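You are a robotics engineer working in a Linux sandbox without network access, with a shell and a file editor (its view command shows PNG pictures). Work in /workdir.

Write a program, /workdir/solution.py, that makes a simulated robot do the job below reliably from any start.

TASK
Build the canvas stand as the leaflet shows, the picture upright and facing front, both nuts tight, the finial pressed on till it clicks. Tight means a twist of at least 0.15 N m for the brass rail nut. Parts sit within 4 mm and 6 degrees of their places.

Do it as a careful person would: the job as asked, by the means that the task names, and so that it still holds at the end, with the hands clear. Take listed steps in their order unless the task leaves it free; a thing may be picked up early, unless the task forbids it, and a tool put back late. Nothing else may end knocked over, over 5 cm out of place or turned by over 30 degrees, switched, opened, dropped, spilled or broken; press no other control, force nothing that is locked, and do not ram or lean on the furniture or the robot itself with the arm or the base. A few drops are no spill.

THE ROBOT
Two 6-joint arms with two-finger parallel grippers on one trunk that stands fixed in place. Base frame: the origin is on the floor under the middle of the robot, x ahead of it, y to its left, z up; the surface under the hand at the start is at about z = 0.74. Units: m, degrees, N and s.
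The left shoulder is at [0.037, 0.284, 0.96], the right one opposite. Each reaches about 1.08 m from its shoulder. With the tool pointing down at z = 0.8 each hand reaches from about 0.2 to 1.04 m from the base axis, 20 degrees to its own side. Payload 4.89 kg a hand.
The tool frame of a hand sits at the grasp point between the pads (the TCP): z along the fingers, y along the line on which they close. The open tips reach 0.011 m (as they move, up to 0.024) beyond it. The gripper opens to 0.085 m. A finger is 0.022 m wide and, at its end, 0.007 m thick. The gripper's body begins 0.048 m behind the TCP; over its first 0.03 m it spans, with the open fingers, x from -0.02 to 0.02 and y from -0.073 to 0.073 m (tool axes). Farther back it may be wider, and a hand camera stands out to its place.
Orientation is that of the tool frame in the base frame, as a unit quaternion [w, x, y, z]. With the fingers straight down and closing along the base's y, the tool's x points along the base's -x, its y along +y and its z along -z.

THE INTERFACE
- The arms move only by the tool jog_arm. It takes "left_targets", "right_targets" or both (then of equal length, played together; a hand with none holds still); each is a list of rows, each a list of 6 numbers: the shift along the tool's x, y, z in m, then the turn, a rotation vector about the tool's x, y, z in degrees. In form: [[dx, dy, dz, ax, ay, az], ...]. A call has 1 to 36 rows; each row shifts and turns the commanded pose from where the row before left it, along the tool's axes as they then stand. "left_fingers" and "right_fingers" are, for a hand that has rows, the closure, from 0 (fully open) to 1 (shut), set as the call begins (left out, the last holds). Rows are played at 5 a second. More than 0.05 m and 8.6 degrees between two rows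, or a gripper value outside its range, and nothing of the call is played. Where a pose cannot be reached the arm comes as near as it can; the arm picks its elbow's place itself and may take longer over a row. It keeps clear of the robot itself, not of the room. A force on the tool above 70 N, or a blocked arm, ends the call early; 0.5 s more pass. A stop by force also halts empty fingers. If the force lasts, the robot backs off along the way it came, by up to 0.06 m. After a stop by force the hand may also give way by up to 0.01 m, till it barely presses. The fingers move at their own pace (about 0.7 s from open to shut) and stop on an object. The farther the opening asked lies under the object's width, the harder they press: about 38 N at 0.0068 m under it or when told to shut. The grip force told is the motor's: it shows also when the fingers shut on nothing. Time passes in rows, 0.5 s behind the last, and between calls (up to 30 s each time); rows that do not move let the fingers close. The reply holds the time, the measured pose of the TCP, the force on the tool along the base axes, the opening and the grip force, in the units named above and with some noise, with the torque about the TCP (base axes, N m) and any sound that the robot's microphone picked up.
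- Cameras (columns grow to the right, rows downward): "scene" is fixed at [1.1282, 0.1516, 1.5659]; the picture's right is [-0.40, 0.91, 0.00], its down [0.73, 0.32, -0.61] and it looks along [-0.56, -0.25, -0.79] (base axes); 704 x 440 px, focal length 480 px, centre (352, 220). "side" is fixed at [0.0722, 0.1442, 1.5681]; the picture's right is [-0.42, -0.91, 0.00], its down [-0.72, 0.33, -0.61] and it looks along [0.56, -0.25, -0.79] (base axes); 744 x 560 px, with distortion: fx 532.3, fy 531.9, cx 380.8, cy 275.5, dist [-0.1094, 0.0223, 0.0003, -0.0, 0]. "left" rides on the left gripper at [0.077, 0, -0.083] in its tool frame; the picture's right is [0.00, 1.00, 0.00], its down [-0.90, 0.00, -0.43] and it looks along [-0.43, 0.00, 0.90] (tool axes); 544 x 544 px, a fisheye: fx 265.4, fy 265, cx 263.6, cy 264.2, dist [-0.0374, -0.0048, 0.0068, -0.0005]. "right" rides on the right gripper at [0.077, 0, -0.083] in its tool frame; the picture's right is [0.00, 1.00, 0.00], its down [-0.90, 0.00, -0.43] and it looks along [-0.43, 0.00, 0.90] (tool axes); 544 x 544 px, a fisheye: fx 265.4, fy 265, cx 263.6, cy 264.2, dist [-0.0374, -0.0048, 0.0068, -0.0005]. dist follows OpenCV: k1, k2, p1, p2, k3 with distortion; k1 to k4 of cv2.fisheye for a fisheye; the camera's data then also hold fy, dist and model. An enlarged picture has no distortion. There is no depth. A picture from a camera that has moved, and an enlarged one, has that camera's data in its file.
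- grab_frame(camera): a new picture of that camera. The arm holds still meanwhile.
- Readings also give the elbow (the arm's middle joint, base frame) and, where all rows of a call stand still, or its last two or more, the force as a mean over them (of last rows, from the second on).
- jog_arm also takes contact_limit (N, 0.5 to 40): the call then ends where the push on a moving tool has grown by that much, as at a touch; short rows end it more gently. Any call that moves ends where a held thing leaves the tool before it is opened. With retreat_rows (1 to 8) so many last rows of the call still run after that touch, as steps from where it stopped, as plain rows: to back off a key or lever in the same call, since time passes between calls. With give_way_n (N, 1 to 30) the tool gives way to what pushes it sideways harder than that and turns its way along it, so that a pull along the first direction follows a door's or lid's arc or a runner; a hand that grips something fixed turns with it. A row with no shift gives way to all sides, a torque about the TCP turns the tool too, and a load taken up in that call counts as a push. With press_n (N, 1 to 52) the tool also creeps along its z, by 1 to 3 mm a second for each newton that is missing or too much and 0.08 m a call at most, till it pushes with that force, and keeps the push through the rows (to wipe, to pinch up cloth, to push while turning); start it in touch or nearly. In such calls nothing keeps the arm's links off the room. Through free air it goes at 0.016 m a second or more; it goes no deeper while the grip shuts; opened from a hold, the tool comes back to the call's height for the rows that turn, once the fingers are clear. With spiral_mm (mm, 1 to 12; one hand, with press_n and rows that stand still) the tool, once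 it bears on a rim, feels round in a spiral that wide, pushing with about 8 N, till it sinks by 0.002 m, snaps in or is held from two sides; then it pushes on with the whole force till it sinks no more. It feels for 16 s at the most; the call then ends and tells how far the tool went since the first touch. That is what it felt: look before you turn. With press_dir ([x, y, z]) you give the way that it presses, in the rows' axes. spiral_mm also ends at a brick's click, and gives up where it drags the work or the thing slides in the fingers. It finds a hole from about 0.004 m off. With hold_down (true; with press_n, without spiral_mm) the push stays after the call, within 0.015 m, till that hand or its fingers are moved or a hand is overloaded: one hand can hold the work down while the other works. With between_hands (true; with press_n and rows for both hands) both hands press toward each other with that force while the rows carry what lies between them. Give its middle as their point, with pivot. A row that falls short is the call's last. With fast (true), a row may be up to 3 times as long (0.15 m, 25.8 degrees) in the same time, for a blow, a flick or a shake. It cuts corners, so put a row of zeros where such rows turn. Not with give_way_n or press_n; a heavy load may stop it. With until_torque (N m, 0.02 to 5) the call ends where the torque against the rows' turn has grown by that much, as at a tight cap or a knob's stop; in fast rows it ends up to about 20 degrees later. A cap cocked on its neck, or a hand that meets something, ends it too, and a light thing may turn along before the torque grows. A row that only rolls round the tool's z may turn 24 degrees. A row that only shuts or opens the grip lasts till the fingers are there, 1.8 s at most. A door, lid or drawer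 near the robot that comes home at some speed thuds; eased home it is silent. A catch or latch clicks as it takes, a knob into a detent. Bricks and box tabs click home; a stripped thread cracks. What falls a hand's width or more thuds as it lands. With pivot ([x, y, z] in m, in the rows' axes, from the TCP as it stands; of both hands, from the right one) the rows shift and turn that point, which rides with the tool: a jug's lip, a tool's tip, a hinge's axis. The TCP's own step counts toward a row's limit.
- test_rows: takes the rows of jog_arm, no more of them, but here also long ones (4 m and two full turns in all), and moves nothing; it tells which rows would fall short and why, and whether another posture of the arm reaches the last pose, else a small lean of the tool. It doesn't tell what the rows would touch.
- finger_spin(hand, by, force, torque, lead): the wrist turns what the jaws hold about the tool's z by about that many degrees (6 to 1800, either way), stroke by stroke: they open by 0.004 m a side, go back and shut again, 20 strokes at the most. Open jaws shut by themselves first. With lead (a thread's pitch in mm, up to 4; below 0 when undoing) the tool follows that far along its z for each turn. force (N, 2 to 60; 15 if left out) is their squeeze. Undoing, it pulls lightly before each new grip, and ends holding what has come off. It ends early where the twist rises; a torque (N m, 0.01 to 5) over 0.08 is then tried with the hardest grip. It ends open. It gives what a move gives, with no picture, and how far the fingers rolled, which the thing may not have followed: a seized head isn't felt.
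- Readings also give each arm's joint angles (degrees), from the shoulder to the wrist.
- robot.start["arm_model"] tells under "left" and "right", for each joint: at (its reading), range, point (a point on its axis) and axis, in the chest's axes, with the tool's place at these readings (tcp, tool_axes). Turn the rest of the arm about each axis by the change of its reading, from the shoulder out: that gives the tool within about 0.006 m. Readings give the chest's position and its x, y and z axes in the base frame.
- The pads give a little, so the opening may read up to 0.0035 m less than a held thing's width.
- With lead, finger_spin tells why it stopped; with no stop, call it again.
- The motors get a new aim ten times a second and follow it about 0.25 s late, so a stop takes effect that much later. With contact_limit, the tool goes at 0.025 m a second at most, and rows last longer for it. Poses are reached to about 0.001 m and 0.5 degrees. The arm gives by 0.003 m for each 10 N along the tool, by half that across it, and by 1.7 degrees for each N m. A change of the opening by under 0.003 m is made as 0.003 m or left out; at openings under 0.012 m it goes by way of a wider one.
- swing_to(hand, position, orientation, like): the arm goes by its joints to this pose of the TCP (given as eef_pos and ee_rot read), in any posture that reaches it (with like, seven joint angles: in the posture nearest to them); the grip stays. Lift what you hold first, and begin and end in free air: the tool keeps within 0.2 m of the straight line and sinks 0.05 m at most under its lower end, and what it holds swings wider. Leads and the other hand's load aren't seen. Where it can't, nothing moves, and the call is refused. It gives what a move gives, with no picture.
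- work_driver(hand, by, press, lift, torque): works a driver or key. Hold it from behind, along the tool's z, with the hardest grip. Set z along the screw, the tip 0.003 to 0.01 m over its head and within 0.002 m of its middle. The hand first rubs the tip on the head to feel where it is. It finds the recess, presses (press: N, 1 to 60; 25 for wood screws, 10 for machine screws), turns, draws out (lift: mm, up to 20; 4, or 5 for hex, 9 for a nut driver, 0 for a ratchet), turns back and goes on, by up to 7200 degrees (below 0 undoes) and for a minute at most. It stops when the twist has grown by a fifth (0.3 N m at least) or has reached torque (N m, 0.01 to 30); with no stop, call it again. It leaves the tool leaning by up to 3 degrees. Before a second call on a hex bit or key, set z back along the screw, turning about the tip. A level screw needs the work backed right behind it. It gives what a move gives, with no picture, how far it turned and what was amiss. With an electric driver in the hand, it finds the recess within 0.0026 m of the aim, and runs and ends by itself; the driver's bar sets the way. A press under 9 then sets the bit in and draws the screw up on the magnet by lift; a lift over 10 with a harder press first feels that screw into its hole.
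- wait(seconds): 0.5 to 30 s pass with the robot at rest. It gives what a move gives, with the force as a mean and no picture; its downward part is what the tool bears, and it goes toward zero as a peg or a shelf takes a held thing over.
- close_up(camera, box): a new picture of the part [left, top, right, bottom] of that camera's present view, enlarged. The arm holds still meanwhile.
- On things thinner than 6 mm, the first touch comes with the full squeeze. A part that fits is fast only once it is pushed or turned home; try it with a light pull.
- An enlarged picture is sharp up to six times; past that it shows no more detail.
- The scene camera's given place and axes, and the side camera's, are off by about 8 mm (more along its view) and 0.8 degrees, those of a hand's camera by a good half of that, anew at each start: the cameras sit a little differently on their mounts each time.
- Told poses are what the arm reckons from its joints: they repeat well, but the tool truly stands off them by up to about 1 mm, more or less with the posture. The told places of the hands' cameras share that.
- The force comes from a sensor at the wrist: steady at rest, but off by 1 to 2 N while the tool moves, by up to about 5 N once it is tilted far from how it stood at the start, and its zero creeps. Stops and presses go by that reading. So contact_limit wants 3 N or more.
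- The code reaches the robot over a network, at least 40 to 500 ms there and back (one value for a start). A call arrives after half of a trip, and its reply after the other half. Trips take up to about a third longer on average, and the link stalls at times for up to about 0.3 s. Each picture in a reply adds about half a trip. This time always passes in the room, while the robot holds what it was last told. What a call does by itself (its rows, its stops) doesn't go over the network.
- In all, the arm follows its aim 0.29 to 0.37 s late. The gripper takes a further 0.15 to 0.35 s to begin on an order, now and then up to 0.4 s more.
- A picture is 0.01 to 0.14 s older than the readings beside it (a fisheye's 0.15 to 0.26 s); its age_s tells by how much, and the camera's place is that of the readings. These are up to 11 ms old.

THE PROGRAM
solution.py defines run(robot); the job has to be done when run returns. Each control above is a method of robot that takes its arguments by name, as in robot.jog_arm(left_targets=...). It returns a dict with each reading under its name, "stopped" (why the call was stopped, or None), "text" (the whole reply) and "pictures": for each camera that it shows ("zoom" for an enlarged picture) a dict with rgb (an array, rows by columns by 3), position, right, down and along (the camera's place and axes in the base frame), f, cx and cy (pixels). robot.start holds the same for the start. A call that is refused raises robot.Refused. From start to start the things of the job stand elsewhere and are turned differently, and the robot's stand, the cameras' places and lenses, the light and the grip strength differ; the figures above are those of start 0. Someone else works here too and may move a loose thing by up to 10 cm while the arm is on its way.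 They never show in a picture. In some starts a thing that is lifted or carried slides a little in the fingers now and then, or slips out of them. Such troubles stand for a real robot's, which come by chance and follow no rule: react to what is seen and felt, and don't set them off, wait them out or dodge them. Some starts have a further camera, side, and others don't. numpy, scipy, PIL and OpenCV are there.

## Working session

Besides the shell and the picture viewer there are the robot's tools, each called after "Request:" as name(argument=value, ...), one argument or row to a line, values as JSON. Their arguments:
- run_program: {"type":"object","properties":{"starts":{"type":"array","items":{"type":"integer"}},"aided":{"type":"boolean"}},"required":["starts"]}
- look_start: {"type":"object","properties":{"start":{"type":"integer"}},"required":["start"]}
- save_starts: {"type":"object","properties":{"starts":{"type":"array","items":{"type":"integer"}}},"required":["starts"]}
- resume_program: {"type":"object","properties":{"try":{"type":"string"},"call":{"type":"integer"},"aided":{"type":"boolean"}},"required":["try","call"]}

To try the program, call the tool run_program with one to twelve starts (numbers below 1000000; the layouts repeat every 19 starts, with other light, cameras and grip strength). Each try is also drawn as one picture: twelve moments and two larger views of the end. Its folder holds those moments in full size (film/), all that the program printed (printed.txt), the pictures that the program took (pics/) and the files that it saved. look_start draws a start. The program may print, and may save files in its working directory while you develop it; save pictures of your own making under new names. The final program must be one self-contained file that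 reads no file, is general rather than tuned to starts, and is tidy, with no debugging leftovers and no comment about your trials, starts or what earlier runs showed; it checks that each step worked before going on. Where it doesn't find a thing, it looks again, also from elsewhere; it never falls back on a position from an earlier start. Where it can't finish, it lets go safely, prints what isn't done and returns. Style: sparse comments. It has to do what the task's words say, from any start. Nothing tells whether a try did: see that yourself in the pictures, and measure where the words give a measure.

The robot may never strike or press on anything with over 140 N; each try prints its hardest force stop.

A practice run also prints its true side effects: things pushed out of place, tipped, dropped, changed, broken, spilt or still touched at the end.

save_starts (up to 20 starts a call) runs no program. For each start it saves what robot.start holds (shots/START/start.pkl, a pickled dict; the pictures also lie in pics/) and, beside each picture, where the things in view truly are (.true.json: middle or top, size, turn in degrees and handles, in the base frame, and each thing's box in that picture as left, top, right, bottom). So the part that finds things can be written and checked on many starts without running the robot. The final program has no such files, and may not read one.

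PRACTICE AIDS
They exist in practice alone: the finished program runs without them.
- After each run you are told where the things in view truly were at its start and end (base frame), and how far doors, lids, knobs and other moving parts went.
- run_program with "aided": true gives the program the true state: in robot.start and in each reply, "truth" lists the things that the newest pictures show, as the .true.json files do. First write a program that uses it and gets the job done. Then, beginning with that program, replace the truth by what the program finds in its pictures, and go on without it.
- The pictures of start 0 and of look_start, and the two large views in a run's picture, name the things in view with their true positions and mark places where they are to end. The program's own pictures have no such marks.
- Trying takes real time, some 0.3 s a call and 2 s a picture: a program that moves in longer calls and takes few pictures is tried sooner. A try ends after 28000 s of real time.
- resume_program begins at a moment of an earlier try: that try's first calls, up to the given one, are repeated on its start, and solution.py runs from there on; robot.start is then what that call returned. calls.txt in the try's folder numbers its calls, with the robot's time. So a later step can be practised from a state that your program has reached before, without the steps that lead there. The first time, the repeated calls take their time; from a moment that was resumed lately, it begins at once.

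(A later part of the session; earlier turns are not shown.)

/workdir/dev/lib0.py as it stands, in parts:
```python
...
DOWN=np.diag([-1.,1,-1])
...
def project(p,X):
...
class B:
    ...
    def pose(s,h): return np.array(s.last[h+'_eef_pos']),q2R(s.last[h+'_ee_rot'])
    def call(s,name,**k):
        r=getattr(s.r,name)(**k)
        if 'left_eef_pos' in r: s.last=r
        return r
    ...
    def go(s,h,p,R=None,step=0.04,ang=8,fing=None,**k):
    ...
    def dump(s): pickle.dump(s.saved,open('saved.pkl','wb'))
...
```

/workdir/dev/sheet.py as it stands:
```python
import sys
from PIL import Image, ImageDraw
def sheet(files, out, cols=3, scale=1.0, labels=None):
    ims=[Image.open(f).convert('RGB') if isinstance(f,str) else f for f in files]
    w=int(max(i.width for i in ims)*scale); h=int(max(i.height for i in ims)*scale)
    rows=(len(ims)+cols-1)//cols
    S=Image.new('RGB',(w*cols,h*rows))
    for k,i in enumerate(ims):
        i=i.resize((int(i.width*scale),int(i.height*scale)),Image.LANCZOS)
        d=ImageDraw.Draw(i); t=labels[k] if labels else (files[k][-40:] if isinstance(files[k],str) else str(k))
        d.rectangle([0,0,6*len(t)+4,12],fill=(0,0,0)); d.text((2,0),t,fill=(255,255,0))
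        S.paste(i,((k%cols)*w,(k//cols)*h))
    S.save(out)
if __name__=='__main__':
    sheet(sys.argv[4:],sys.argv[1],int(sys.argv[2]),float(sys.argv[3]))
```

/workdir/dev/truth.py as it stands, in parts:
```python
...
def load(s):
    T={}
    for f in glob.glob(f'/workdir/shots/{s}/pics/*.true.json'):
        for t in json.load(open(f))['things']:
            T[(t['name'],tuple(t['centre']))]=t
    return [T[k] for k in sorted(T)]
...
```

View /workdir/runs/002_start17/leaf_all.png

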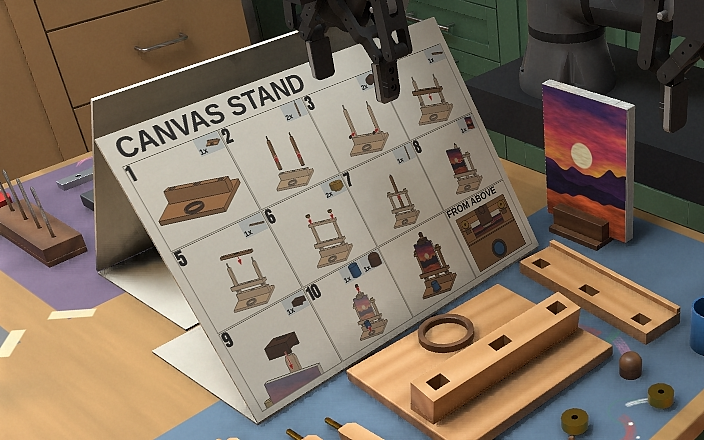

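```bash
cd /workdir/runs/007_start3; python3 ../../dev/sheet.py /tmp/s.png 5 0.6 foot_top.png foot_s.png foot_s2.png bars_top.png up_a.png up_b.png rail.png ledge_top.png ledge_s.png clamp_top.png clamp_s.png nut_top.png nut_s.png fin_s.png canvas_s.png; cd ../004_start0; python3 ../../dev/sheet.py /tmp/s2.png 3 0.9 leaf1.png leaf2.png leaf3.png leaf4.png leaf5.png leaf6.png
```

```text
(no output)
```

View /tmp/s.png

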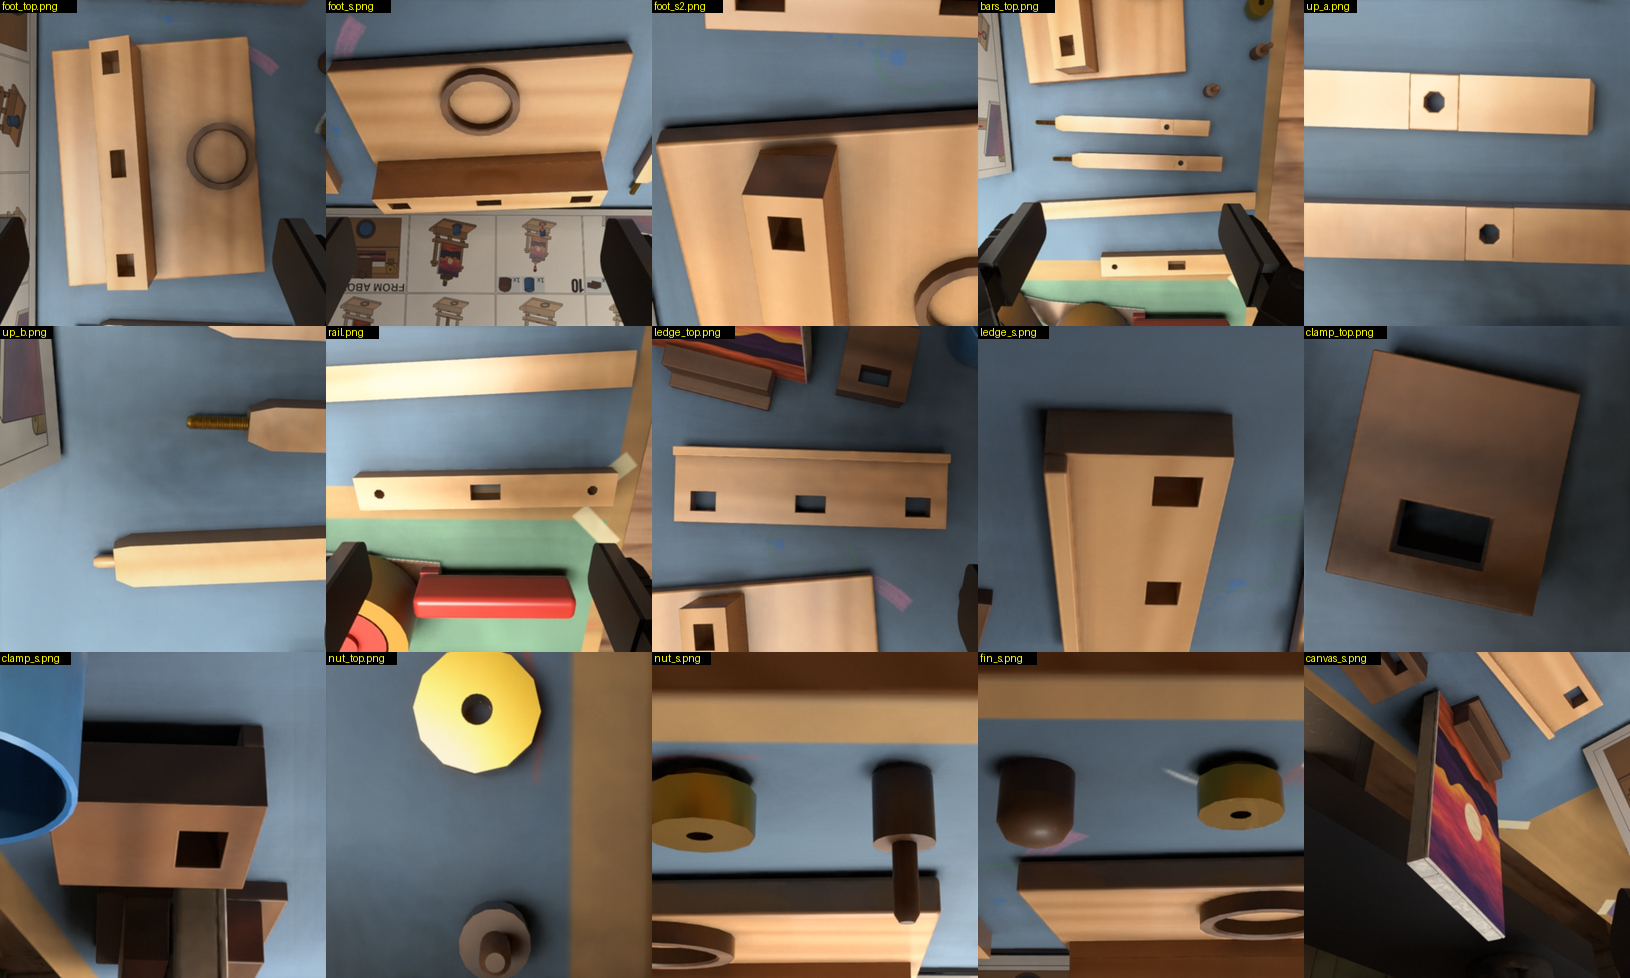

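View /tmp/s2.png

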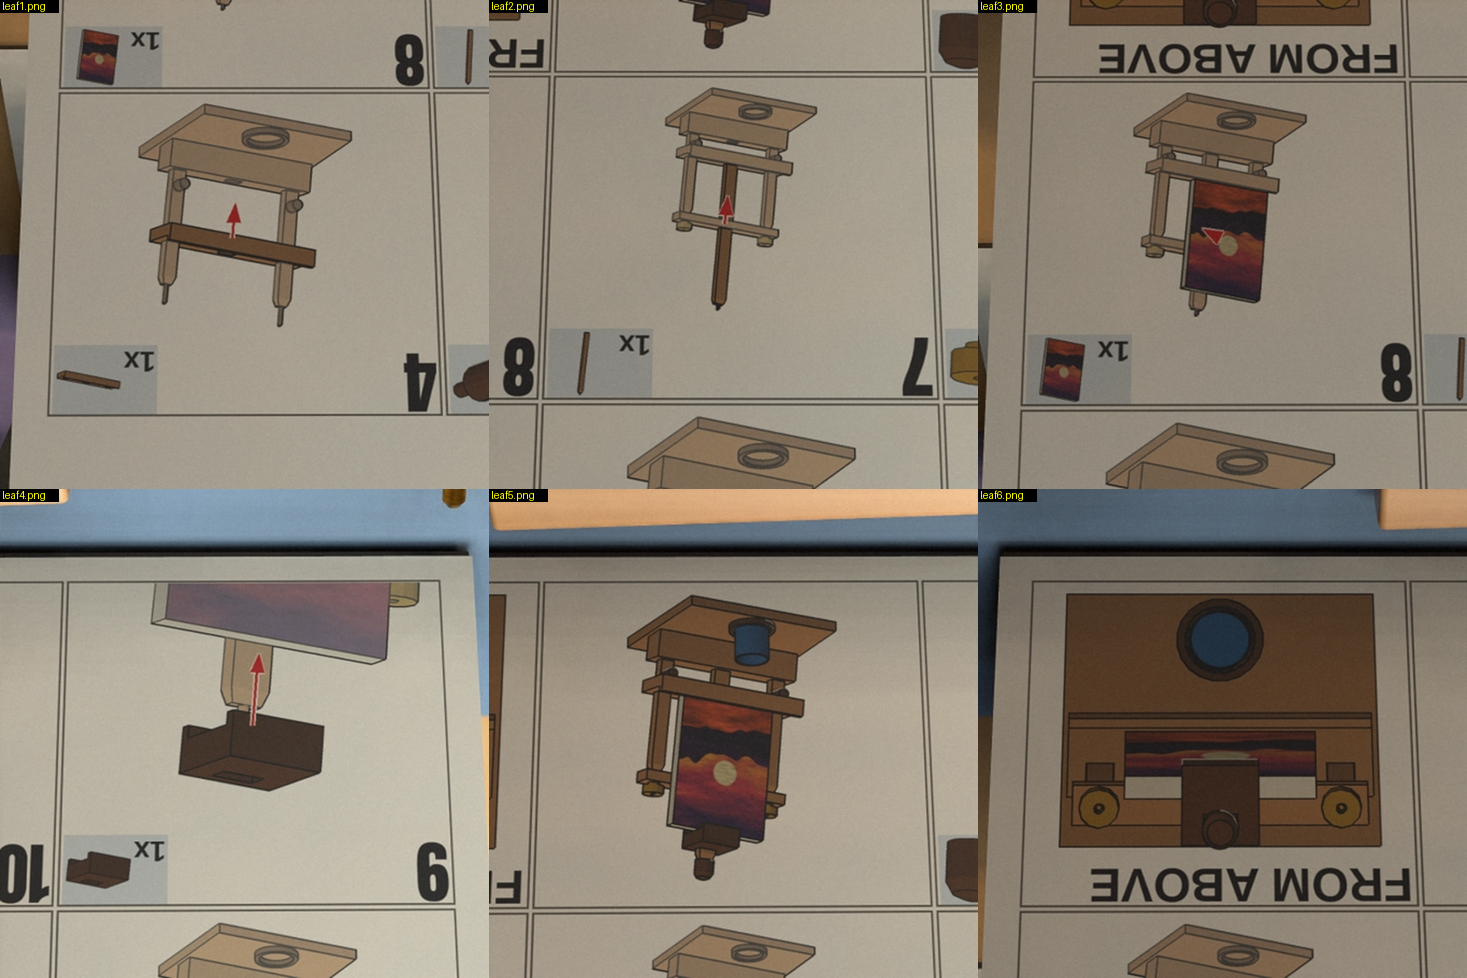

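```bash
cd /workdir; cat dev/lib0.py > solution.py; cat >> solution.py <<'E'
def run(robot):
    import time
    b=B(robot); h='left'; log=[]
    b.go('right',[0.35,-0.55,1.2],DOWN)
    b.go(h,[0.60,0.0,1.1],DOWN)
    b.go(h,[0.60,0.0,0.9],DOWN)
    Z=[0]*6
    def rec(tag,pic=True):
        r=b.last; e=dict(tag=tag,p=r[h+'_eef_pos'],q=r[h+'_ee_rot'],j=r[h+'_joint angles'],f=r[h+'_ft_force'],t=r[h+'_wrist_torque'],clock=r['clock'],stopped=r['stopped'],text=r['text'])
        if pic: e['pic']=dict(robot.close_up(camera=h,box=[150,200,330,380])['pictures']['zoom'])
        log.append(e)
    for k in range(4):
        b.call('wait',seconds=0.5); rec('wait')
    for ax in (0,1):
        for d in [.4]*4+[-.4]*4:
            row=[0]*6; row[ax]=d/1000
            b.call('jog_arm',left_targets=[row,Z,Z,Z]); rec('m%d %.1f'%(ax,d),ax==0)
    for k in range(3):
        b.call('jog_arm',left_targets=[[0,0,-0.006,0,0,0],[0.0004,0,0.006,0,0,0],Z,Z,Z]); rec('bounce',False)
    b.call('jog_arm',left_targets=[Z]*4,left_fingers=0.8)
    p,R=b.pose(h)
    b.go(h,[0.60,0.0,0.84],DOWN)
    for step,lim in ((0.004,4),(0.001,4),(0.0005,3)):
        for k in range(4):
            r=b.call('jog_arm',left_targets=[[0,0,step,0,0,0]]*30,contact_limit=lim); rec('touch %g'%step,False)
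            if r['stopped']: break
        b.call('wait',seconds=1); rec('after',False)
        b.call('jog_arm',left_targets=[[0,0,-0.008,0,0,0],Z,Z,Z]); rec('back8',False)
    b.go(h,[0.60,0.0,1.0],DOWN)
    pickle.dump(log,open('log.pkl','wb'))
E
```

```text
(no output)
```

Request:
run_program(
  starts=[3,22,41],
)

```text
start 3: the program ran to its end; ended at 74 s after 50 calls; force stops 0; side effects: none; picture: runs/009_start3/film.png
truly, at the start (base frame, m): easel foot middle [0.589, 0.021, 0.767], turned -176.0 degrees; easel upright middle [0.751, 0.046, 0.747], turned 178.0 degrees; ledge peg middle [0.71, 0.15, 0.758], turned 154.0 degrees; easel upright middle [0.795, 0.064, 0.747], turned 179.0 degrees; ledge peg middle [0.667, 0.203, 0.758], turned 127.0 degrees; canvas ledge middle [0.408, 0.055, 0.751], turned -92.0 degrees; easel top rail middle [0.933, 0.116, 0.747], turned -88.0 degrees; easel mast middle [0.852, 0.066, 0.746], turned -177.0 degrees; little sunset canvas middle [0.304, -0.009, 0.838], turned 76.0 degrees; canvas clamp middle [0.312, 0.106, 0.752], turned -102.0 degrees; blue dipper pot middle [0.29, 0.186, 0.765], turned -122.0 degrees; brass rail nut middle [0.618, 0.198, 0.747], turned 148.0 degrees; brass rail nut middle [0.559, 0.188, 0.747], turned 71.0 degrees; mast finial middle [0.495, 0.185, 0.752], turned -155.0 degrees; leaflet middle [0.6, -0.191, 0.873], turned -180.0 degrees; leaflet middle [0.559, -0.389, 0.873], turned 0.0 degrees
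truly, at the end (base frame, m): easel foot middle [0.589, 0.021, 0.767], turned -176.0 degrees; easel upright middle [0.751, 0.046, 0.747], turned 178.0 degrees; ledge peg middle [0.71, 0.15, 0.758], turned 154.0 degrees; easel upright middle [0.795, 0.064, 0.747], turned 179.0 degrees; ledge peg middle [0.667, 0.203, 0.758], turned 127.0 degrees; canvas ledge middle [0.408, 0.055, 0.751], turned -92.0 degrees; easel top rail middle [0.933, 0.116, 0.747], turned -88.0 degrees; easel mast middle [0.852, 0.066, 0.746], turned -177.0 degrees; little sunset canvas middle [0.304, -0.009, 0.838], turned 76.0 degrees; canvas clamp middle [0.312, 0.106, 0.752], turned -102.0 degrees; blue dipper pot middle [0.29, 0.186, 0.765], turned -122.0 degrees; brass rail nut middle [0.618, 0.198, 0.747], turned 148.0 degrees; brass rail nut middle [0.559, 0.188, 0.747], turned 71.0 degrees; mast finial middle [0.495, 0.185, 0.752], turned -155.0 degrees; leaflet middle [0.6, -0.191, 0.873], turned -180.0 degrees; slotted canvas block middle [0.304, -0.009, 0.756], turned -104.0 degrees
go right [ 0.35 -0.55  1.2 ] err [-0.3  0.5  0.2] [ 0.23 -0.23  0.  ] None [-49.3, -26.7, 0.0, 101.5, 74.9, 89.7, -49.3] [0.3, 1.0, 0.0] 3.2 []
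go left [0.6 0.  1.1] err [ 0.2 -0.3 -1. ] [0.23 0.   0.  ] None [26.7, 25.0, 0.0, 65.6, 90.6, 90.2, 26.7] [-0.1, 0.4, -0.5] 6.2 []
go left [0.6 0.  0.9] err [-0.2 -1.   0.5] [-0.34  0.11  0.  ] None [26.5, 31.6, 0.0, 85.7, 117.3, 89.7, 26.6] [-0.2, 0.2, 0.4] 8.0 []
go left [0.6  0.   0.84] err [ 0.1 -0.3  0.2] [0.11 0.23 0.  ] None [26.6, 35.9, 0.0, 88.6, 124.2, 90.0, 26.6] [0.0, 0.1, 0.4] 52.1 []
go left [0.6 0.  1. ] err [-1.3  0.6 -0.4] [-0.11 -0.34  0.  ] None [26.6, 26.4, 0.0, 78.3, 105.0, 90.0, 26.6] [0.3, -0.8, 0.3] 73.7 []

start 22: the program ran to its end; ended at 68 s after 50 calls; force stops 0; side effects: none; picture: runs/009_start22/film.png
truly, at the start (base frame, m): easel foot middle [0.589, 0.021, 0.767], turned -176.0 degrees; easel upright middle [0.751, 0.046, 0.747], turned 178.0 degrees; ledge peg middle [0.71, 0.15, 0.758], turned 154.0 degrees; easel upright middle [0.795, 0.064, 0.747], turned 179.0 degrees; ledge peg middle [0.667, 0.203, 0.758], turned 127.0 degrees; canvas ledge middle [0.408, 0.055, 0.751], turned -92.0 degrees; easel top rail middle [0.933, 0.116, 0.747], turned -88.0 degrees; easel mast middle [0.852, 0.066, 0.746], turned -177.0 degrees; little sunset canvas middle [0.304, -0.009, 0.838], turned 76.0 degrees; canvas clamp middle [0.312, 0.106, 0.752], turned -102.0 degrees; blue dipper pot middle [0.29, 0.186, 0.765], turned -122.0 degrees; brass rail nut middle [0.618, 0.198, 0.747], turned 148.0 degrees; brass rail nut middle [0.559, 0.188, 0.747], turned 71.0 degrees; mast finial middle [0.495, 0.185, 0.752], turned -155.0 degrees; leaflet middle [0.6, -0.191, 0.873], turned -180.0 degrees; leaflet middle [0.555, -0.389, 0.873], turned 0.0 degrees
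truly, at the end (base frame, m): easel foot middle [0.589, 0.021, 0.767], turned -176.0 degrees; easel upright middle [0.751, 0.046, 0.747], turned 178.0 degrees; ledge peg middle [0.71, 0.15, 0.758], turned 154.0 degrees; easel upright middle [0.795, 0.064, 0.747], turned 179.0 degrees; ledge peg middle [0.667, 0.203, 0.758], turned 127.0 degrees; canvas ledge middle [0.408, 0.055, 0.751], turned -92.0 degrees; easel top rail middle [0.933, 0.116, 0.747], turned -88.0 degrees; easel mast middle [0.852, 0.066, 0.746], turned -177.0 degrees; little sunset canvas middle [0.304, -0.009, 0.838], turned 76.0 degrees; canvas clamp middle [0.312, 0.106, 0.752], turned -102.0 degrees; blue dipper pot middle [0.29, 0.186, 0.765], turned -122.0 degrees; brass rail nut middle [0.618, 0.198, 0.747], turned 148.0 degrees; brass rail nut middle [0.559, 0.188, 0.747], turned 71.0 degrees; mast finial middle [0.495, 0.185, 0.752], turned -155.0 degrees; leaflet middle [0.6, -0.191, 0.873], turned -180.0 degrees; slotted canvas block middle [0.304, -0.009, 0.756], turned -104.0 degrees
go right [ 0.35 -0.55  1.2 ] err [-0.8  0.3 -0.2] [ 0.23 -0.23  0.  ] None [-49.4, -26.8, 0.0, 101.7, 74.9, 89.7, -49.5] [-0.3, 0.8, -0.2] 3.3 []
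go left [0.6 0.  1.1] err [-0.2 -0.5 -0.2] [0.23 0.   0.  ] None [26.7, 25.0, 0.0, 65.5, 90.4, 90.2, 26.7] [-0.6, 0.1, 0.2] 6.0 []
go left [0.6 0.  0.9] err [-0.1 -0.5 -0.6] [-0.34  0.11  0.  ] None [26.5, 31.6, 0.0, 85.8, 117.5, 89.7, 26.5] [-0.3, 0.4, 0.5] 7.7 []
go left [0.6  0.   0.84] err [-0.5  0.7  0.6] [0.11 0.23 0.  ] None [26.6, 35.7, 0.0, 88.8, 124.3, 90.0, 26.5] [0.1, -0.5, 0.9] 46.8 []
go left [0.6 0.  1. ] err [ 0.1 -0.2 -0.4] [ 0.   -0.11  0.  ] None [26.6, 26.7, 0.0, 77.8, 104.6, 90.0, 26.6] [0.5, -0.2, 0.3] 67.4 []

start 41: the program ran to its end; ended at 72 s after 50 calls; force stops 0; side effects: none; picture: runs/009_start41/film.png
truly, at the start (base frame, m): easel foot middle [0.589, 0.021, 0.767], turned -176.0 degrees; easel upright middle [0.751, 0.046, 0.747], turned 178.0 degrees; ledge peg middle [0.71, 0.15, 0.758], turned 154.0 degrees; easel upright middle [0.795, 0.064, 0.747], turned 179.0 degrees; ledge peg middle [0.667, 0.203, 0.758], turned 127.0 degrees; canvas ledge middle [0.408, 0.055, 0.751], turned -92.0 degrees; easel top rail middle [0.933, 0.116, 0.747], turned -88.0 degrees; easel mast middle [0.852, 0.066, 0.746], turned -177.0 degrees; little sunset canvas middle [0.304, -0.009, 0.838], turned 76.0 degrees; canvas clamp middle [0.312, 0.106, 0.752], turned -102.0 degrees; blue dipper pot middle [0.29, 0.186, 0.765], turned -122.0 degrees; brass rail nut middle [0.618, 0.198, 0.747], turned 148.0 degrees; brass rail nut middle [0.559, 0.188, 0.747], turned 71.0 degrees; mast finial middle [0.495, 0.185, 0.752], turned -155.0 degrees; leaflet middle [0.6, -0.191, 0.873], turned -180.0 degrees; leaflet middle [0.555, -0.389, 0.873], turned 0.0 degrees
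truly, at the end (base frame, m): easel foot middle [0.589, 0.021, 0.767], turned -176.0 degrees; easel upright middle [0.751, 0.046, 0.747], turned 178.0 degrees; ledge peg middle [0.71, 0.15, 0.758], turned 154.0 degrees; easel upright middle [0.795, 0.064, 0.747], turned 179.0 degrees; ledge peg middle [0.667, 0.203, 0.758], turned 127.0 degrees; canvas ledge middle [0.408, 0.055, 0.751], turned -92.0 degrees; easel top rail middle [0.933, 0.116, 0.747], turned -88.0 degrees; easel mast middle [0.852, 0.066, 0.746], turned -177.0 degrees; little sunset canvas middle [0.304, -0.009, 0.838], turned 76.0 degrees; canvas clamp middle [0.312, 0.106, 0.752], turned -102.0 degrees; blue dipper pot middle [0.29, 0.186, 0.765], turned -122.0 degrees; brass rail nut middle [0.618, 0.198, 0.747], turned 148.0 degrees; brass rail nut middle [0.559, 0.188, 0.747], turned 71.0 degrees; mast finial middle [0.495, 0.185, 0.752], turned -155.0 degrees; leaflet middle [0.6, -0.191, 0.873], turned -180.0 degrees; slotted canvas block middle [0.304, -0.009, 0.756], turned -104.0 degrees
go right [ 0.35 -0.55  1.2 ] err [0.4 0.1 0.4] [ 0.23 -0.11  0.  ] None [-49.2, -26.6, 0.0, 101.4, 74.8, 89.8, -49.2] [0.4, 0.4, -0.2] 3.2 []
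go left [0.6 0.  1.1] err [ 0.2 -0.3 -0.2] [ 0.11 -0.11  0.11] None [26.6, 24.9, 0.0, 65.7, 90.6, 90.1, 26.7] [-1.1, 0.6, -0.3] 6.1 []
go left [0.6 0.  0.9] err [-0.6  0.4 -0.6] [ 0.   -0.11  0.11] None [26.6, 31.5, 0.0, 86.0, 117.6, 90.0, 26.6] [-1.0, 0.0, 0.4] 7.9 []
go left [0.6  0.   0.84] err [-0.1 -0.4 -0.7] [ 0.11  0.11 -0.34] None [26.6, 35.8, 0.0, 88.8, 124.5, 90.0, 26.3] [-1.0, 0.3, 0.2] 50.5 []
go left [0.6 0.  1. ] err [-0.4  0.  -0.9] [-0.11 -0.11  0.23] None [26.6, 26.7, 0.0, 77.9, 104.7, 90.0, 26.8] [-0.5, 0.2, -0.4] 71.8 []
```

```bash
ls /workdir/runs
```

```text
002_start17
003_start17
004_start0
005_start0
007_start3
008_start3
009_start22
009_start3
009_start41
```

```bash
cd /workdir; ls -l --time-style=full-iso runs/009*/log.pkl runs/009*/solution.py; python3 - <<'E'
import pickle,numpy as np,cv2,sys
sys.path.insert(0,'dev')
from lib0 import *
for s in (3,22):
    L=pickle.load(open(f'runs/009_start{s}/log.pkl','rb'))
    p0=np.array(L[0]['p']); pic0=L[0]['pic']; g0=cv2.cvtColor(pic0['rgb'],cv2.COLOR_RGB2GRAY).astype(np.float32)
    X=np.array([[0.6,0.0,0.775]]); u0=project(pic0,X)[0]
    for e in L:
        t='%-11s'%e['tag']+str(np.round((np.array(e['p'])-p0)*1000,1))+str(e['q'])
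        if 'pic' in e:
            p=e['pic']; g=cv2.cvtColor(p['rgb'],cv2.COLOR_RGB2GRAY).astype(np.float32)
            W=np.eye(2,3,dtype=np.float32); cv2.findTransformECC(g0,g,W,cv2.MOTION_TRANSLATION)
            sc=p['f']/np.linalg.norm(X-p['position'])
            t+=' cam'+str(np.round((np.array(p['position'])-pic0['position'])*1000,2))+' pred'+str(np.round((project(p,X)[0]-u0)/sc*1000,2))+' seen'+str(np.round(W[:,2]/sc*1000,2))
        else: t+=str(e['f'])+str(e['t'])+str(e['stopped'])[:30]
        if s==3 or 'pic' not in e or 1: print(t)
    print(L[-3]['text']); print({k:v for k,v in pic0.items() if k!='rgb'})
E
```

```text
-rw-r--r-- 1 agent agent 10693484 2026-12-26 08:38:22.674218161 +0000 runs/009_start22/log.pkl
-rw-r--r-- 1 agent agent     5847 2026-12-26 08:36:47.744287726 +0000 runs/009_start22/solution.py
-rw-r--r-- 1 agent agent 10693594 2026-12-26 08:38:29.319722052 +0000 runs/009_start3/log.pkl
-rw-r--r-- 1 agent agent     5847 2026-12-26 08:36:46.918587125 +0000 runs/009_start3/solution.py
-rw-r--r-- 1 agent agent 10694008 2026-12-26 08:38:28.190297299 +0000 runs/009_start41/log.pkl
-rw-r--r-- 1 agent agent     5847 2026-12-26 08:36:48.517576120 +0000 runs/009_start41/solution.py
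wait       [0. 0. 0.][-0.001, 0.0, 1.0, -0.003] cam[0. 0. 0.] pred[0. 0.] seen[-0. -0.]
wait       [ 0.   0.  -0.1][-0.001, 0.0, 1.0, -0.003] cam[0. 0. 0.] pred[0.   0.01] seen[-0.  0.]
wait       [ 0.   0.  -0.1][-0.001, 0.0, 1.0, -0.003] cam[0. 0. 0.] pred[0.   0.01] seen[-0.01  0.02]
wait       [ 0.   0.  -0.1][-0.001, 0.0, 1.0, -0.003] cam[ 0.  -0.1  0. ] pred[0.1  0.01] seen[0.01 0.01]
m0 0.4     [ 0.   0.  -0.1][-0.001, 0.0, 1.0, -0.003] cam[ 0.  -0.1  0. ] pred[0.1  0.01] seen[0.01 0.01]
m0 0.4     [ 0.   0.  -0.1][-0.001, 0.0, 1.0, -0.003] cam[ 0.  -0.1  0. ] pred[0.1  0.01] seen[0.01 0.02]
m0 0.4     [-0.7 -0.3 -0.1][-0.001, 0.0, 1.0, -0.003] cam[-0.9 -0.3  0. ] pred[0.23 0.89] seen[0.31 0.54]
m0 0.4     [-0.7 -0.3 -0.2][-0.001, 0.0, 1.0, -0.003] cam[-0.9 -0.3  0. ] pred[0.24 0.89] seen[0.31 0.53]
m0 -0.4    [-0.7 -0.3 -0.2][-0.001, 0.0, 1.0, -0.003] cam[-0.9 -0.3  0. ] pred[0.25 0.89] seen[0.33 0.54]
m0 -0.4    [-0.7 -0.3 -0.2][-0.001, 0.0, 1.0, -0.003] cam[-0.9 -0.3  0. ] pred[0.25 0.89] seen[0.33 0.54]
m0 -0.4    [-0.1  0.2 -0.1][-0.001, 0.0, 1.0, -0.003] cam[ 0.   0.2 -0.2] pred[-0.13  0.13] seen[-0.02  0.02]
m0 -0.4    [-0.1  0.2 -0.1][-0.001, 0.0, 1.0, -0.003] cam[ 0.1  0.2 -0.2] pred[-0.13  0.03] seen[-0.01  0.02]
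m1 0.4     [-0.1  0.2 -0.1][-0.001, 0.0, 1.0, -0.003][-0.4, 0.3, 0.4][-0.02, -0.06, 0.0]None
m1 0.4     [0.4 1.2 0.1][-0.001, 0.0, 1.0, -0.003][-0.3, 0.0, 0.1][0.0, -0.05, -0.01]None
m1 0.4     [0.4 1.2 0.1][-0.001, 0.0, 1.0, -0.003][-0.3, -0.1, 0.1][0.02, -0.05, -0.01]None
m1 0.4     [0.4 1.2 0.1][-0.001, 0.0, 1.0, -0.003][-0.4, 0.0, 0.1][0.01, -0.06, -0.01]None
m1 -0.4    [0.4 1.2 0.1][-0.001, 0.0, 1.0, -0.003][-0.5, 0.1, -0.1][0.0, -0.08, -0.01]None
m1 -0.4    [0.4 1.2 0.1][-0.001, 0.0, 1.0, -0.003][-0.1, 0.3, 0.1][-0.03, -0.01, -0.01]None
m1 -0.4    [0.4 1.2 0.1][-0.001, 0.0, 1.0, -0.003][-0.1, -0.2, 0.1][0.04, -0.03, -0.01]None
m1 -0.4    [ 0.9  0.5 -0.1][-0.001, 0.0, 1.0, -0.003][-0.2, 0.0, -0.2][0.02, -0.03, 0.0]None
bounce     [-0.1  0.  -0.4][-0.001, 0.0, 1.0, -0.003][-0.2, -0.2, 0.2][0.04, -0.03, 0.0]None
bounce     [-0.1  0.  -0.3][-0.001, 0.0, 1.0, -0.003][0.1, 0.1, 0.8][-0.01, 0.01, -0.01]None
bounce     [-1.4  0.5 -0.7][-0.001, 0.0, 1.0, -0.003][0.2, -0.4, 0.0][0.07, 0.02, 0.0]None
touch 0.004[  0.5   0.5 -85. ][-0.002, 0.0, 1.0, 0.001][0.3, 0.0, 0.7][-0.02, 0.0, 0.0]stopped in row 8 (left hand): 
after      [  0.4   0.5 -85. ][-0.002, 0.0, 1.0, 0.001][-0.1, 0.0, 0.5][0.0, -0.02, 0.0]None
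back8      [  0.3   0.8 -76.5][-0.002, 0.0, 1.0, 0.001][-0.2, -0.3, 0.0][0.05, -0.03, -0.02]None
touch 0.001[  0.5   0.6 -84.8][-0.002, 0.0, 1.0, 0.001][0.1, -0.2, 1.4][0.02, 0.02, 0.0]stopped in row 10 (left hand):
after      [  0.5   0.6 -84.8][-0.002, 0.0, 1.0, 0.001][0.5, -0.5, 0.6][0.06, 0.06, 0.0]None
back8      [  0.4   0.6 -76.4][-0.002, 0.0, 1.0, 0.001][0.0, 0.1, -0.3][-0.01, 0.0, -0.01]None
touch 0.0005[  0.7   0.7 -85. ][-0.002, 0.0, 1.0, 0.001][-0.6, -0.1, 0.6][0.02, -0.09, -0.01]stopped in row 18 (left hand):
after      [  0.7   0.7 -85. ][-0.002, 0.0, 1.0, 0.001][-0.4, 0.3, 0.6][-0.04, -0.05, -0.01]None
back8      [  0.5   0.7 -76.6][-0.002, 0.0, 1.0, 0.001][-0.2, -0.4, -0.1][0.07, -0.04, -0.02]None
clock: 68.5
left_eef_pos: [0.6006, -0.0003, 0.8158]
left_ee_rot: [-0.002, 0.0, 1.0, 0.001]
left_ft_force: [-0.6, -0.1, 0.6]
left_wrist_torque: [0.02, -0.09, -0.01]
left_gripper_width: 0.0173
left_grasp_force: 0.0
left_joint angles: [26.6, 37.8, 0.0, 89.5, 127.1, 90.0, 26.6]
left_elbow: [0.2899, 0.2969, 1.296]
right_eef_pos: [0.3499, -0.5498, 1.2001]
right_ee_rot: [0.0, 0.0, 1.0, 0.0]
right_ft_force: [0.3, 0.8, 0.3]
right_wrist_torque: [-0.11, 0.04, 0.01]
right_gripper_width: 0.0851
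right_grasp_force: 0.0
right_joint angles: [-49.1, -26.6, 0.0, 101.5, 74.9, 90.0, -49.1]
right_elbow: [-0.0589, -0.2719, 1.3399]
left joints allow a turn about the tool's z of: [200.0, -140.0]
chest position: [-0.0, 0.0, 0.9601]
chest axes: [[1.0, 0.0, 0.0], [0.0, 1.0, 0.0], [0.0, 0.0, 1.0]]
stopped in row 18 (left hand): the force on the tool changed by as much as was asked; the commanded pose now lies on the row's line, as far along as the tool got
{'position': array([5.229e-01, 2.000e-04, 9.842e-01]), 'right': array([-7.0e-04,  1.0e+00, -5.6e-03]), 'down': array([0.9038, 0.0031, 0.4278]), 'along': array([ 0.4278, -0.0048, -0.9038]), 'f': 699.6, 'cx': 350.1, 'cy': 186.7, 'age_s': 0.188}
wait       [0. 0. 0.][0.0, 0.0, 1.0, -0.003] cam[0. 0. 0.] pred[0. 0.] seen[-0.  0.]
wait       [0. 0. 0.][0.0, 0.0, 1.0, -0.003] cam[0. 0. 0.] pred[-0.02 -0.  ] seen[-0.02  0.04]
wait       [0. 0. 0.][0.0, 0.0, 1.0, -0.003] cam[0.1 0.  0. ] pred[-0.   -0.09] seen[-0.01  0.01]
wait       [0. 0. 0.][0.0, 0.0, 1.0, -0.003] cam[0.1 0.  0. ] pred[-0.01 -0.09] seen[-0.02  0.01]
m0 0.4     [0. 0. 0.][0.0, 0.0, 1.0, -0.003] cam[0. 0. 0.] pred[-0.02 -0.  ] seen[-0.02  0.02]
m0 0.4     [-1.5  0.2  0.1][0.0, 0.0, 1.0, -0.003] cam[-1.4  0.6  0.2] pred[-0.56  1.23] seen[-0.32  0.78]
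m0 0.4     [-1.5  0.3  0.1][0.0, 0.0, 1.0, -0.003] cam[-1.4  0.6  0.2] pred[-0.56  1.23] seen[-0.33  0.77]
m0 0.4     [-1.5  0.2  0.1][0.0, 0.0, 1.0, -0.003] cam[-1.4  0.6  0.2] pred[-0.56  1.23] seen[-0.32  0.76]
m0 -0.4    [-1.5  0.2  0.1][0.0, 0.0, 1.0, -0.003] cam[-1.4  0.6  0.2] pred[-0.56  1.23] seen[-0.33  0.76]
m0 -0.4    [-1.5  0.2  0.1][0.0, 0.0, 1.0, -0.003] cam[-1.4  0.6  0.2] pred[-0.56  1.23] seen[-0.33  0.77]
m0 -0.4    [-0.4  0.9  0.2][0.0, 0.0, 1.0, -0.003] cam[-0.4  1.   0.2] pred[-0.99  0.29] seen[-0.71  0.28]
m0 -0.4    [0. 0. 0.][0.0, 0.0, 1.0, -0.003] cam[ 0.  -0.2  0.1] pred[ 0.18 -0.08] seen[-0.04  0.02]
m1 0.4     [-0.4  0.8  0.3][0.0, 0.0, 1.0, -0.003][0.2, 0.1, 0.3][0.01, 0.0, 0.0]None
m1 0.4     [-0.4  0.8  0.3][0.0, 0.0, 1.0, -0.003][0.3, 0.1, 0.2][0.0, 0.01, 0.0]None
m1 0.4     [-0.4  0.8  0.3][0.0, 0.0, 1.0, -0.003][0.2, -0.2, 0.4][0.04, 0.0, 0.02]None
m1 0.4     [-0.1  1.9  0.1][0.0, 0.0, 1.0, -0.003][-0.1, 0.0, 0.4][0.01, -0.04, 0.02]None
m1 -0.4    [-0.1  1.9  0.1][0.0, 0.0, 1.0, -0.003][0.2, -0.4, 0.6][0.06, 0.0, 0.02]None
m1 -0.4    [0.4 1.2 0.2][0.0, 0.0, 1.0, -0.003][0.1, -0.3, 0.3][0.03, -0.01, 0.01]None
m1 -0.4    [-0.6  0.7  0.4][0.0, 0.0, 1.0, -0.003][0.2, 0.0, 0.1][0.0, 0.01, -0.01]None
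m1 -0.4    [-0.1  0.   0.3][0.0, 0.0, 1.0, -0.003][-0.3, 0.0, 0.6][0.0, -0.06, 0.01]None
bounce     [-0.2  0.1  0.4][0.0, 0.0, 1.0, -0.003][-0.2, -0.2, 0.0][0.03, -0.04, 0.01]None
bounce     [-0.6  0.3  0.3][0.0, 0.0, 1.0, -0.003][0.1, -0.2, 0.6][0.02, -0.01, 0.02]None
bounce     [-1.6  0.   0.4][0.0, 0.0, 1.0, -0.003][0.0, 0.1, 0.4][0.0, -0.01, -0.01]None
touch 0.004[ -0.5   1.  -83.6][-0.001, 0.0, 1.0, 0.001][0.2, -0.6, 0.8][0.06, 0.0, 0.01]stopped in row 8 (left hand): 
after      [ -0.6   1.  -83.6][-0.001, 0.0, 1.0, 0.001][-0.1, -0.5, 0.5][0.07, -0.01, 0.01]None
back8      [ -0.7   1.1 -75.8][-0.001, 0.0, 1.0, 0.001][0.2, -0.4, 0.1][0.04, 0.0, -0.02]None
touch 0.001[ -0.4   0.8 -83.8][-0.001, 0.0, 1.0, 0.001][-0.1, 0.0, 0.9][-0.02, -0.05, 0.01]stopped in row 12 (left hand):
after      [ -0.4   0.8 -83.8][-0.001, 0.0, 1.0, 0.001][-0.1, -0.3, 0.7][0.04, -0.04, 0.0]None
back8      [ -0.2   0.8 -75.8][-0.001, 0.0, 1.0, 0.001][-0.1, -0.4, -0.1][0.06, -0.04, 0.01]None
touch 0.0005[ -0.3   0.9 -83.7][-0.001, 0.0, 1.0, 0.001][-0.1, -0.4, 0.8][0.05, -0.03, 0.01]stopped in row 19 (left hand):
after      [ -0.2   0.8 -83.7][-0.001, 0.0, 1.0, 0.001][-0.2, -0.1, 0.7][0.01, -0.04, 0.0]None
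back8      [ -0.2   1.1 -75.6][-0.001, 0.0, 1.0, 0.001][-0.1, 0.0, 0.2][0.03, -0.05, 0.01]None
clock: 62.6
left_eef_pos: [0.5998, 0.0005, 0.8159]
left_ee_rot: [-0.001, 0.0, 1.0, 0.001]
left_ft_force: [-0.1, -0.4, 0.8]
left_wrist_torque: [0.05, -0.03, 0.01]
left_gripper_width: 0.0172
left_grasp_force: 0.1
left_joint angles: [26.6, 37.7, 0.0, 89.7, 127.2, 90.0, 26.5]
left_elbow: [0.289, 0.298, 1.2961]
right_eef_pos: [0.3494, -0.5499, 1.1998]
right_ee_rot: [0.0, 0.0, 1.0, 0.0]
right_ft_force: [-0.3, 0.5, 0.4]
right_wrist_torque: [-0.09, -0.02, 0.01]
right_gripper_width: 0.0852
right_grasp_force: 0.1
right_joint angles: [-49.2, -26.7, 0.0, 101.7, 75.0, 90.0, -49.2]
right_elbow: [-0.06, -0.271, 1.3399]
left joints allow a turn about the tool's z of: [200.0, -140.0]
chest position: [0.0, -0.0001, 0.96]
chest axes: [[1.0, 0.0, 0.0], [0.0, 1.0, 0.0], [0.0, 0.0, 1.0]]
stopped in row 19 (left hand): the force on the tool changed by as much as was asked; the commanded pose now lies on the row's line, as far along as the tool got
{'position': array([5.232e-01, 5.000e-04, 9.829e-01]), 'right': array([ 0.0017,  1.    , -0.005 ]), 'down': array([9.030e-01, 6.000e-04, 4.295e-01]), 'along': array([ 0.4295, -0.0052, -0.903 ]), 'f': 699.6, 'cx': 350.1, 'cy': 186.7, 'age_s': 0.228}
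```

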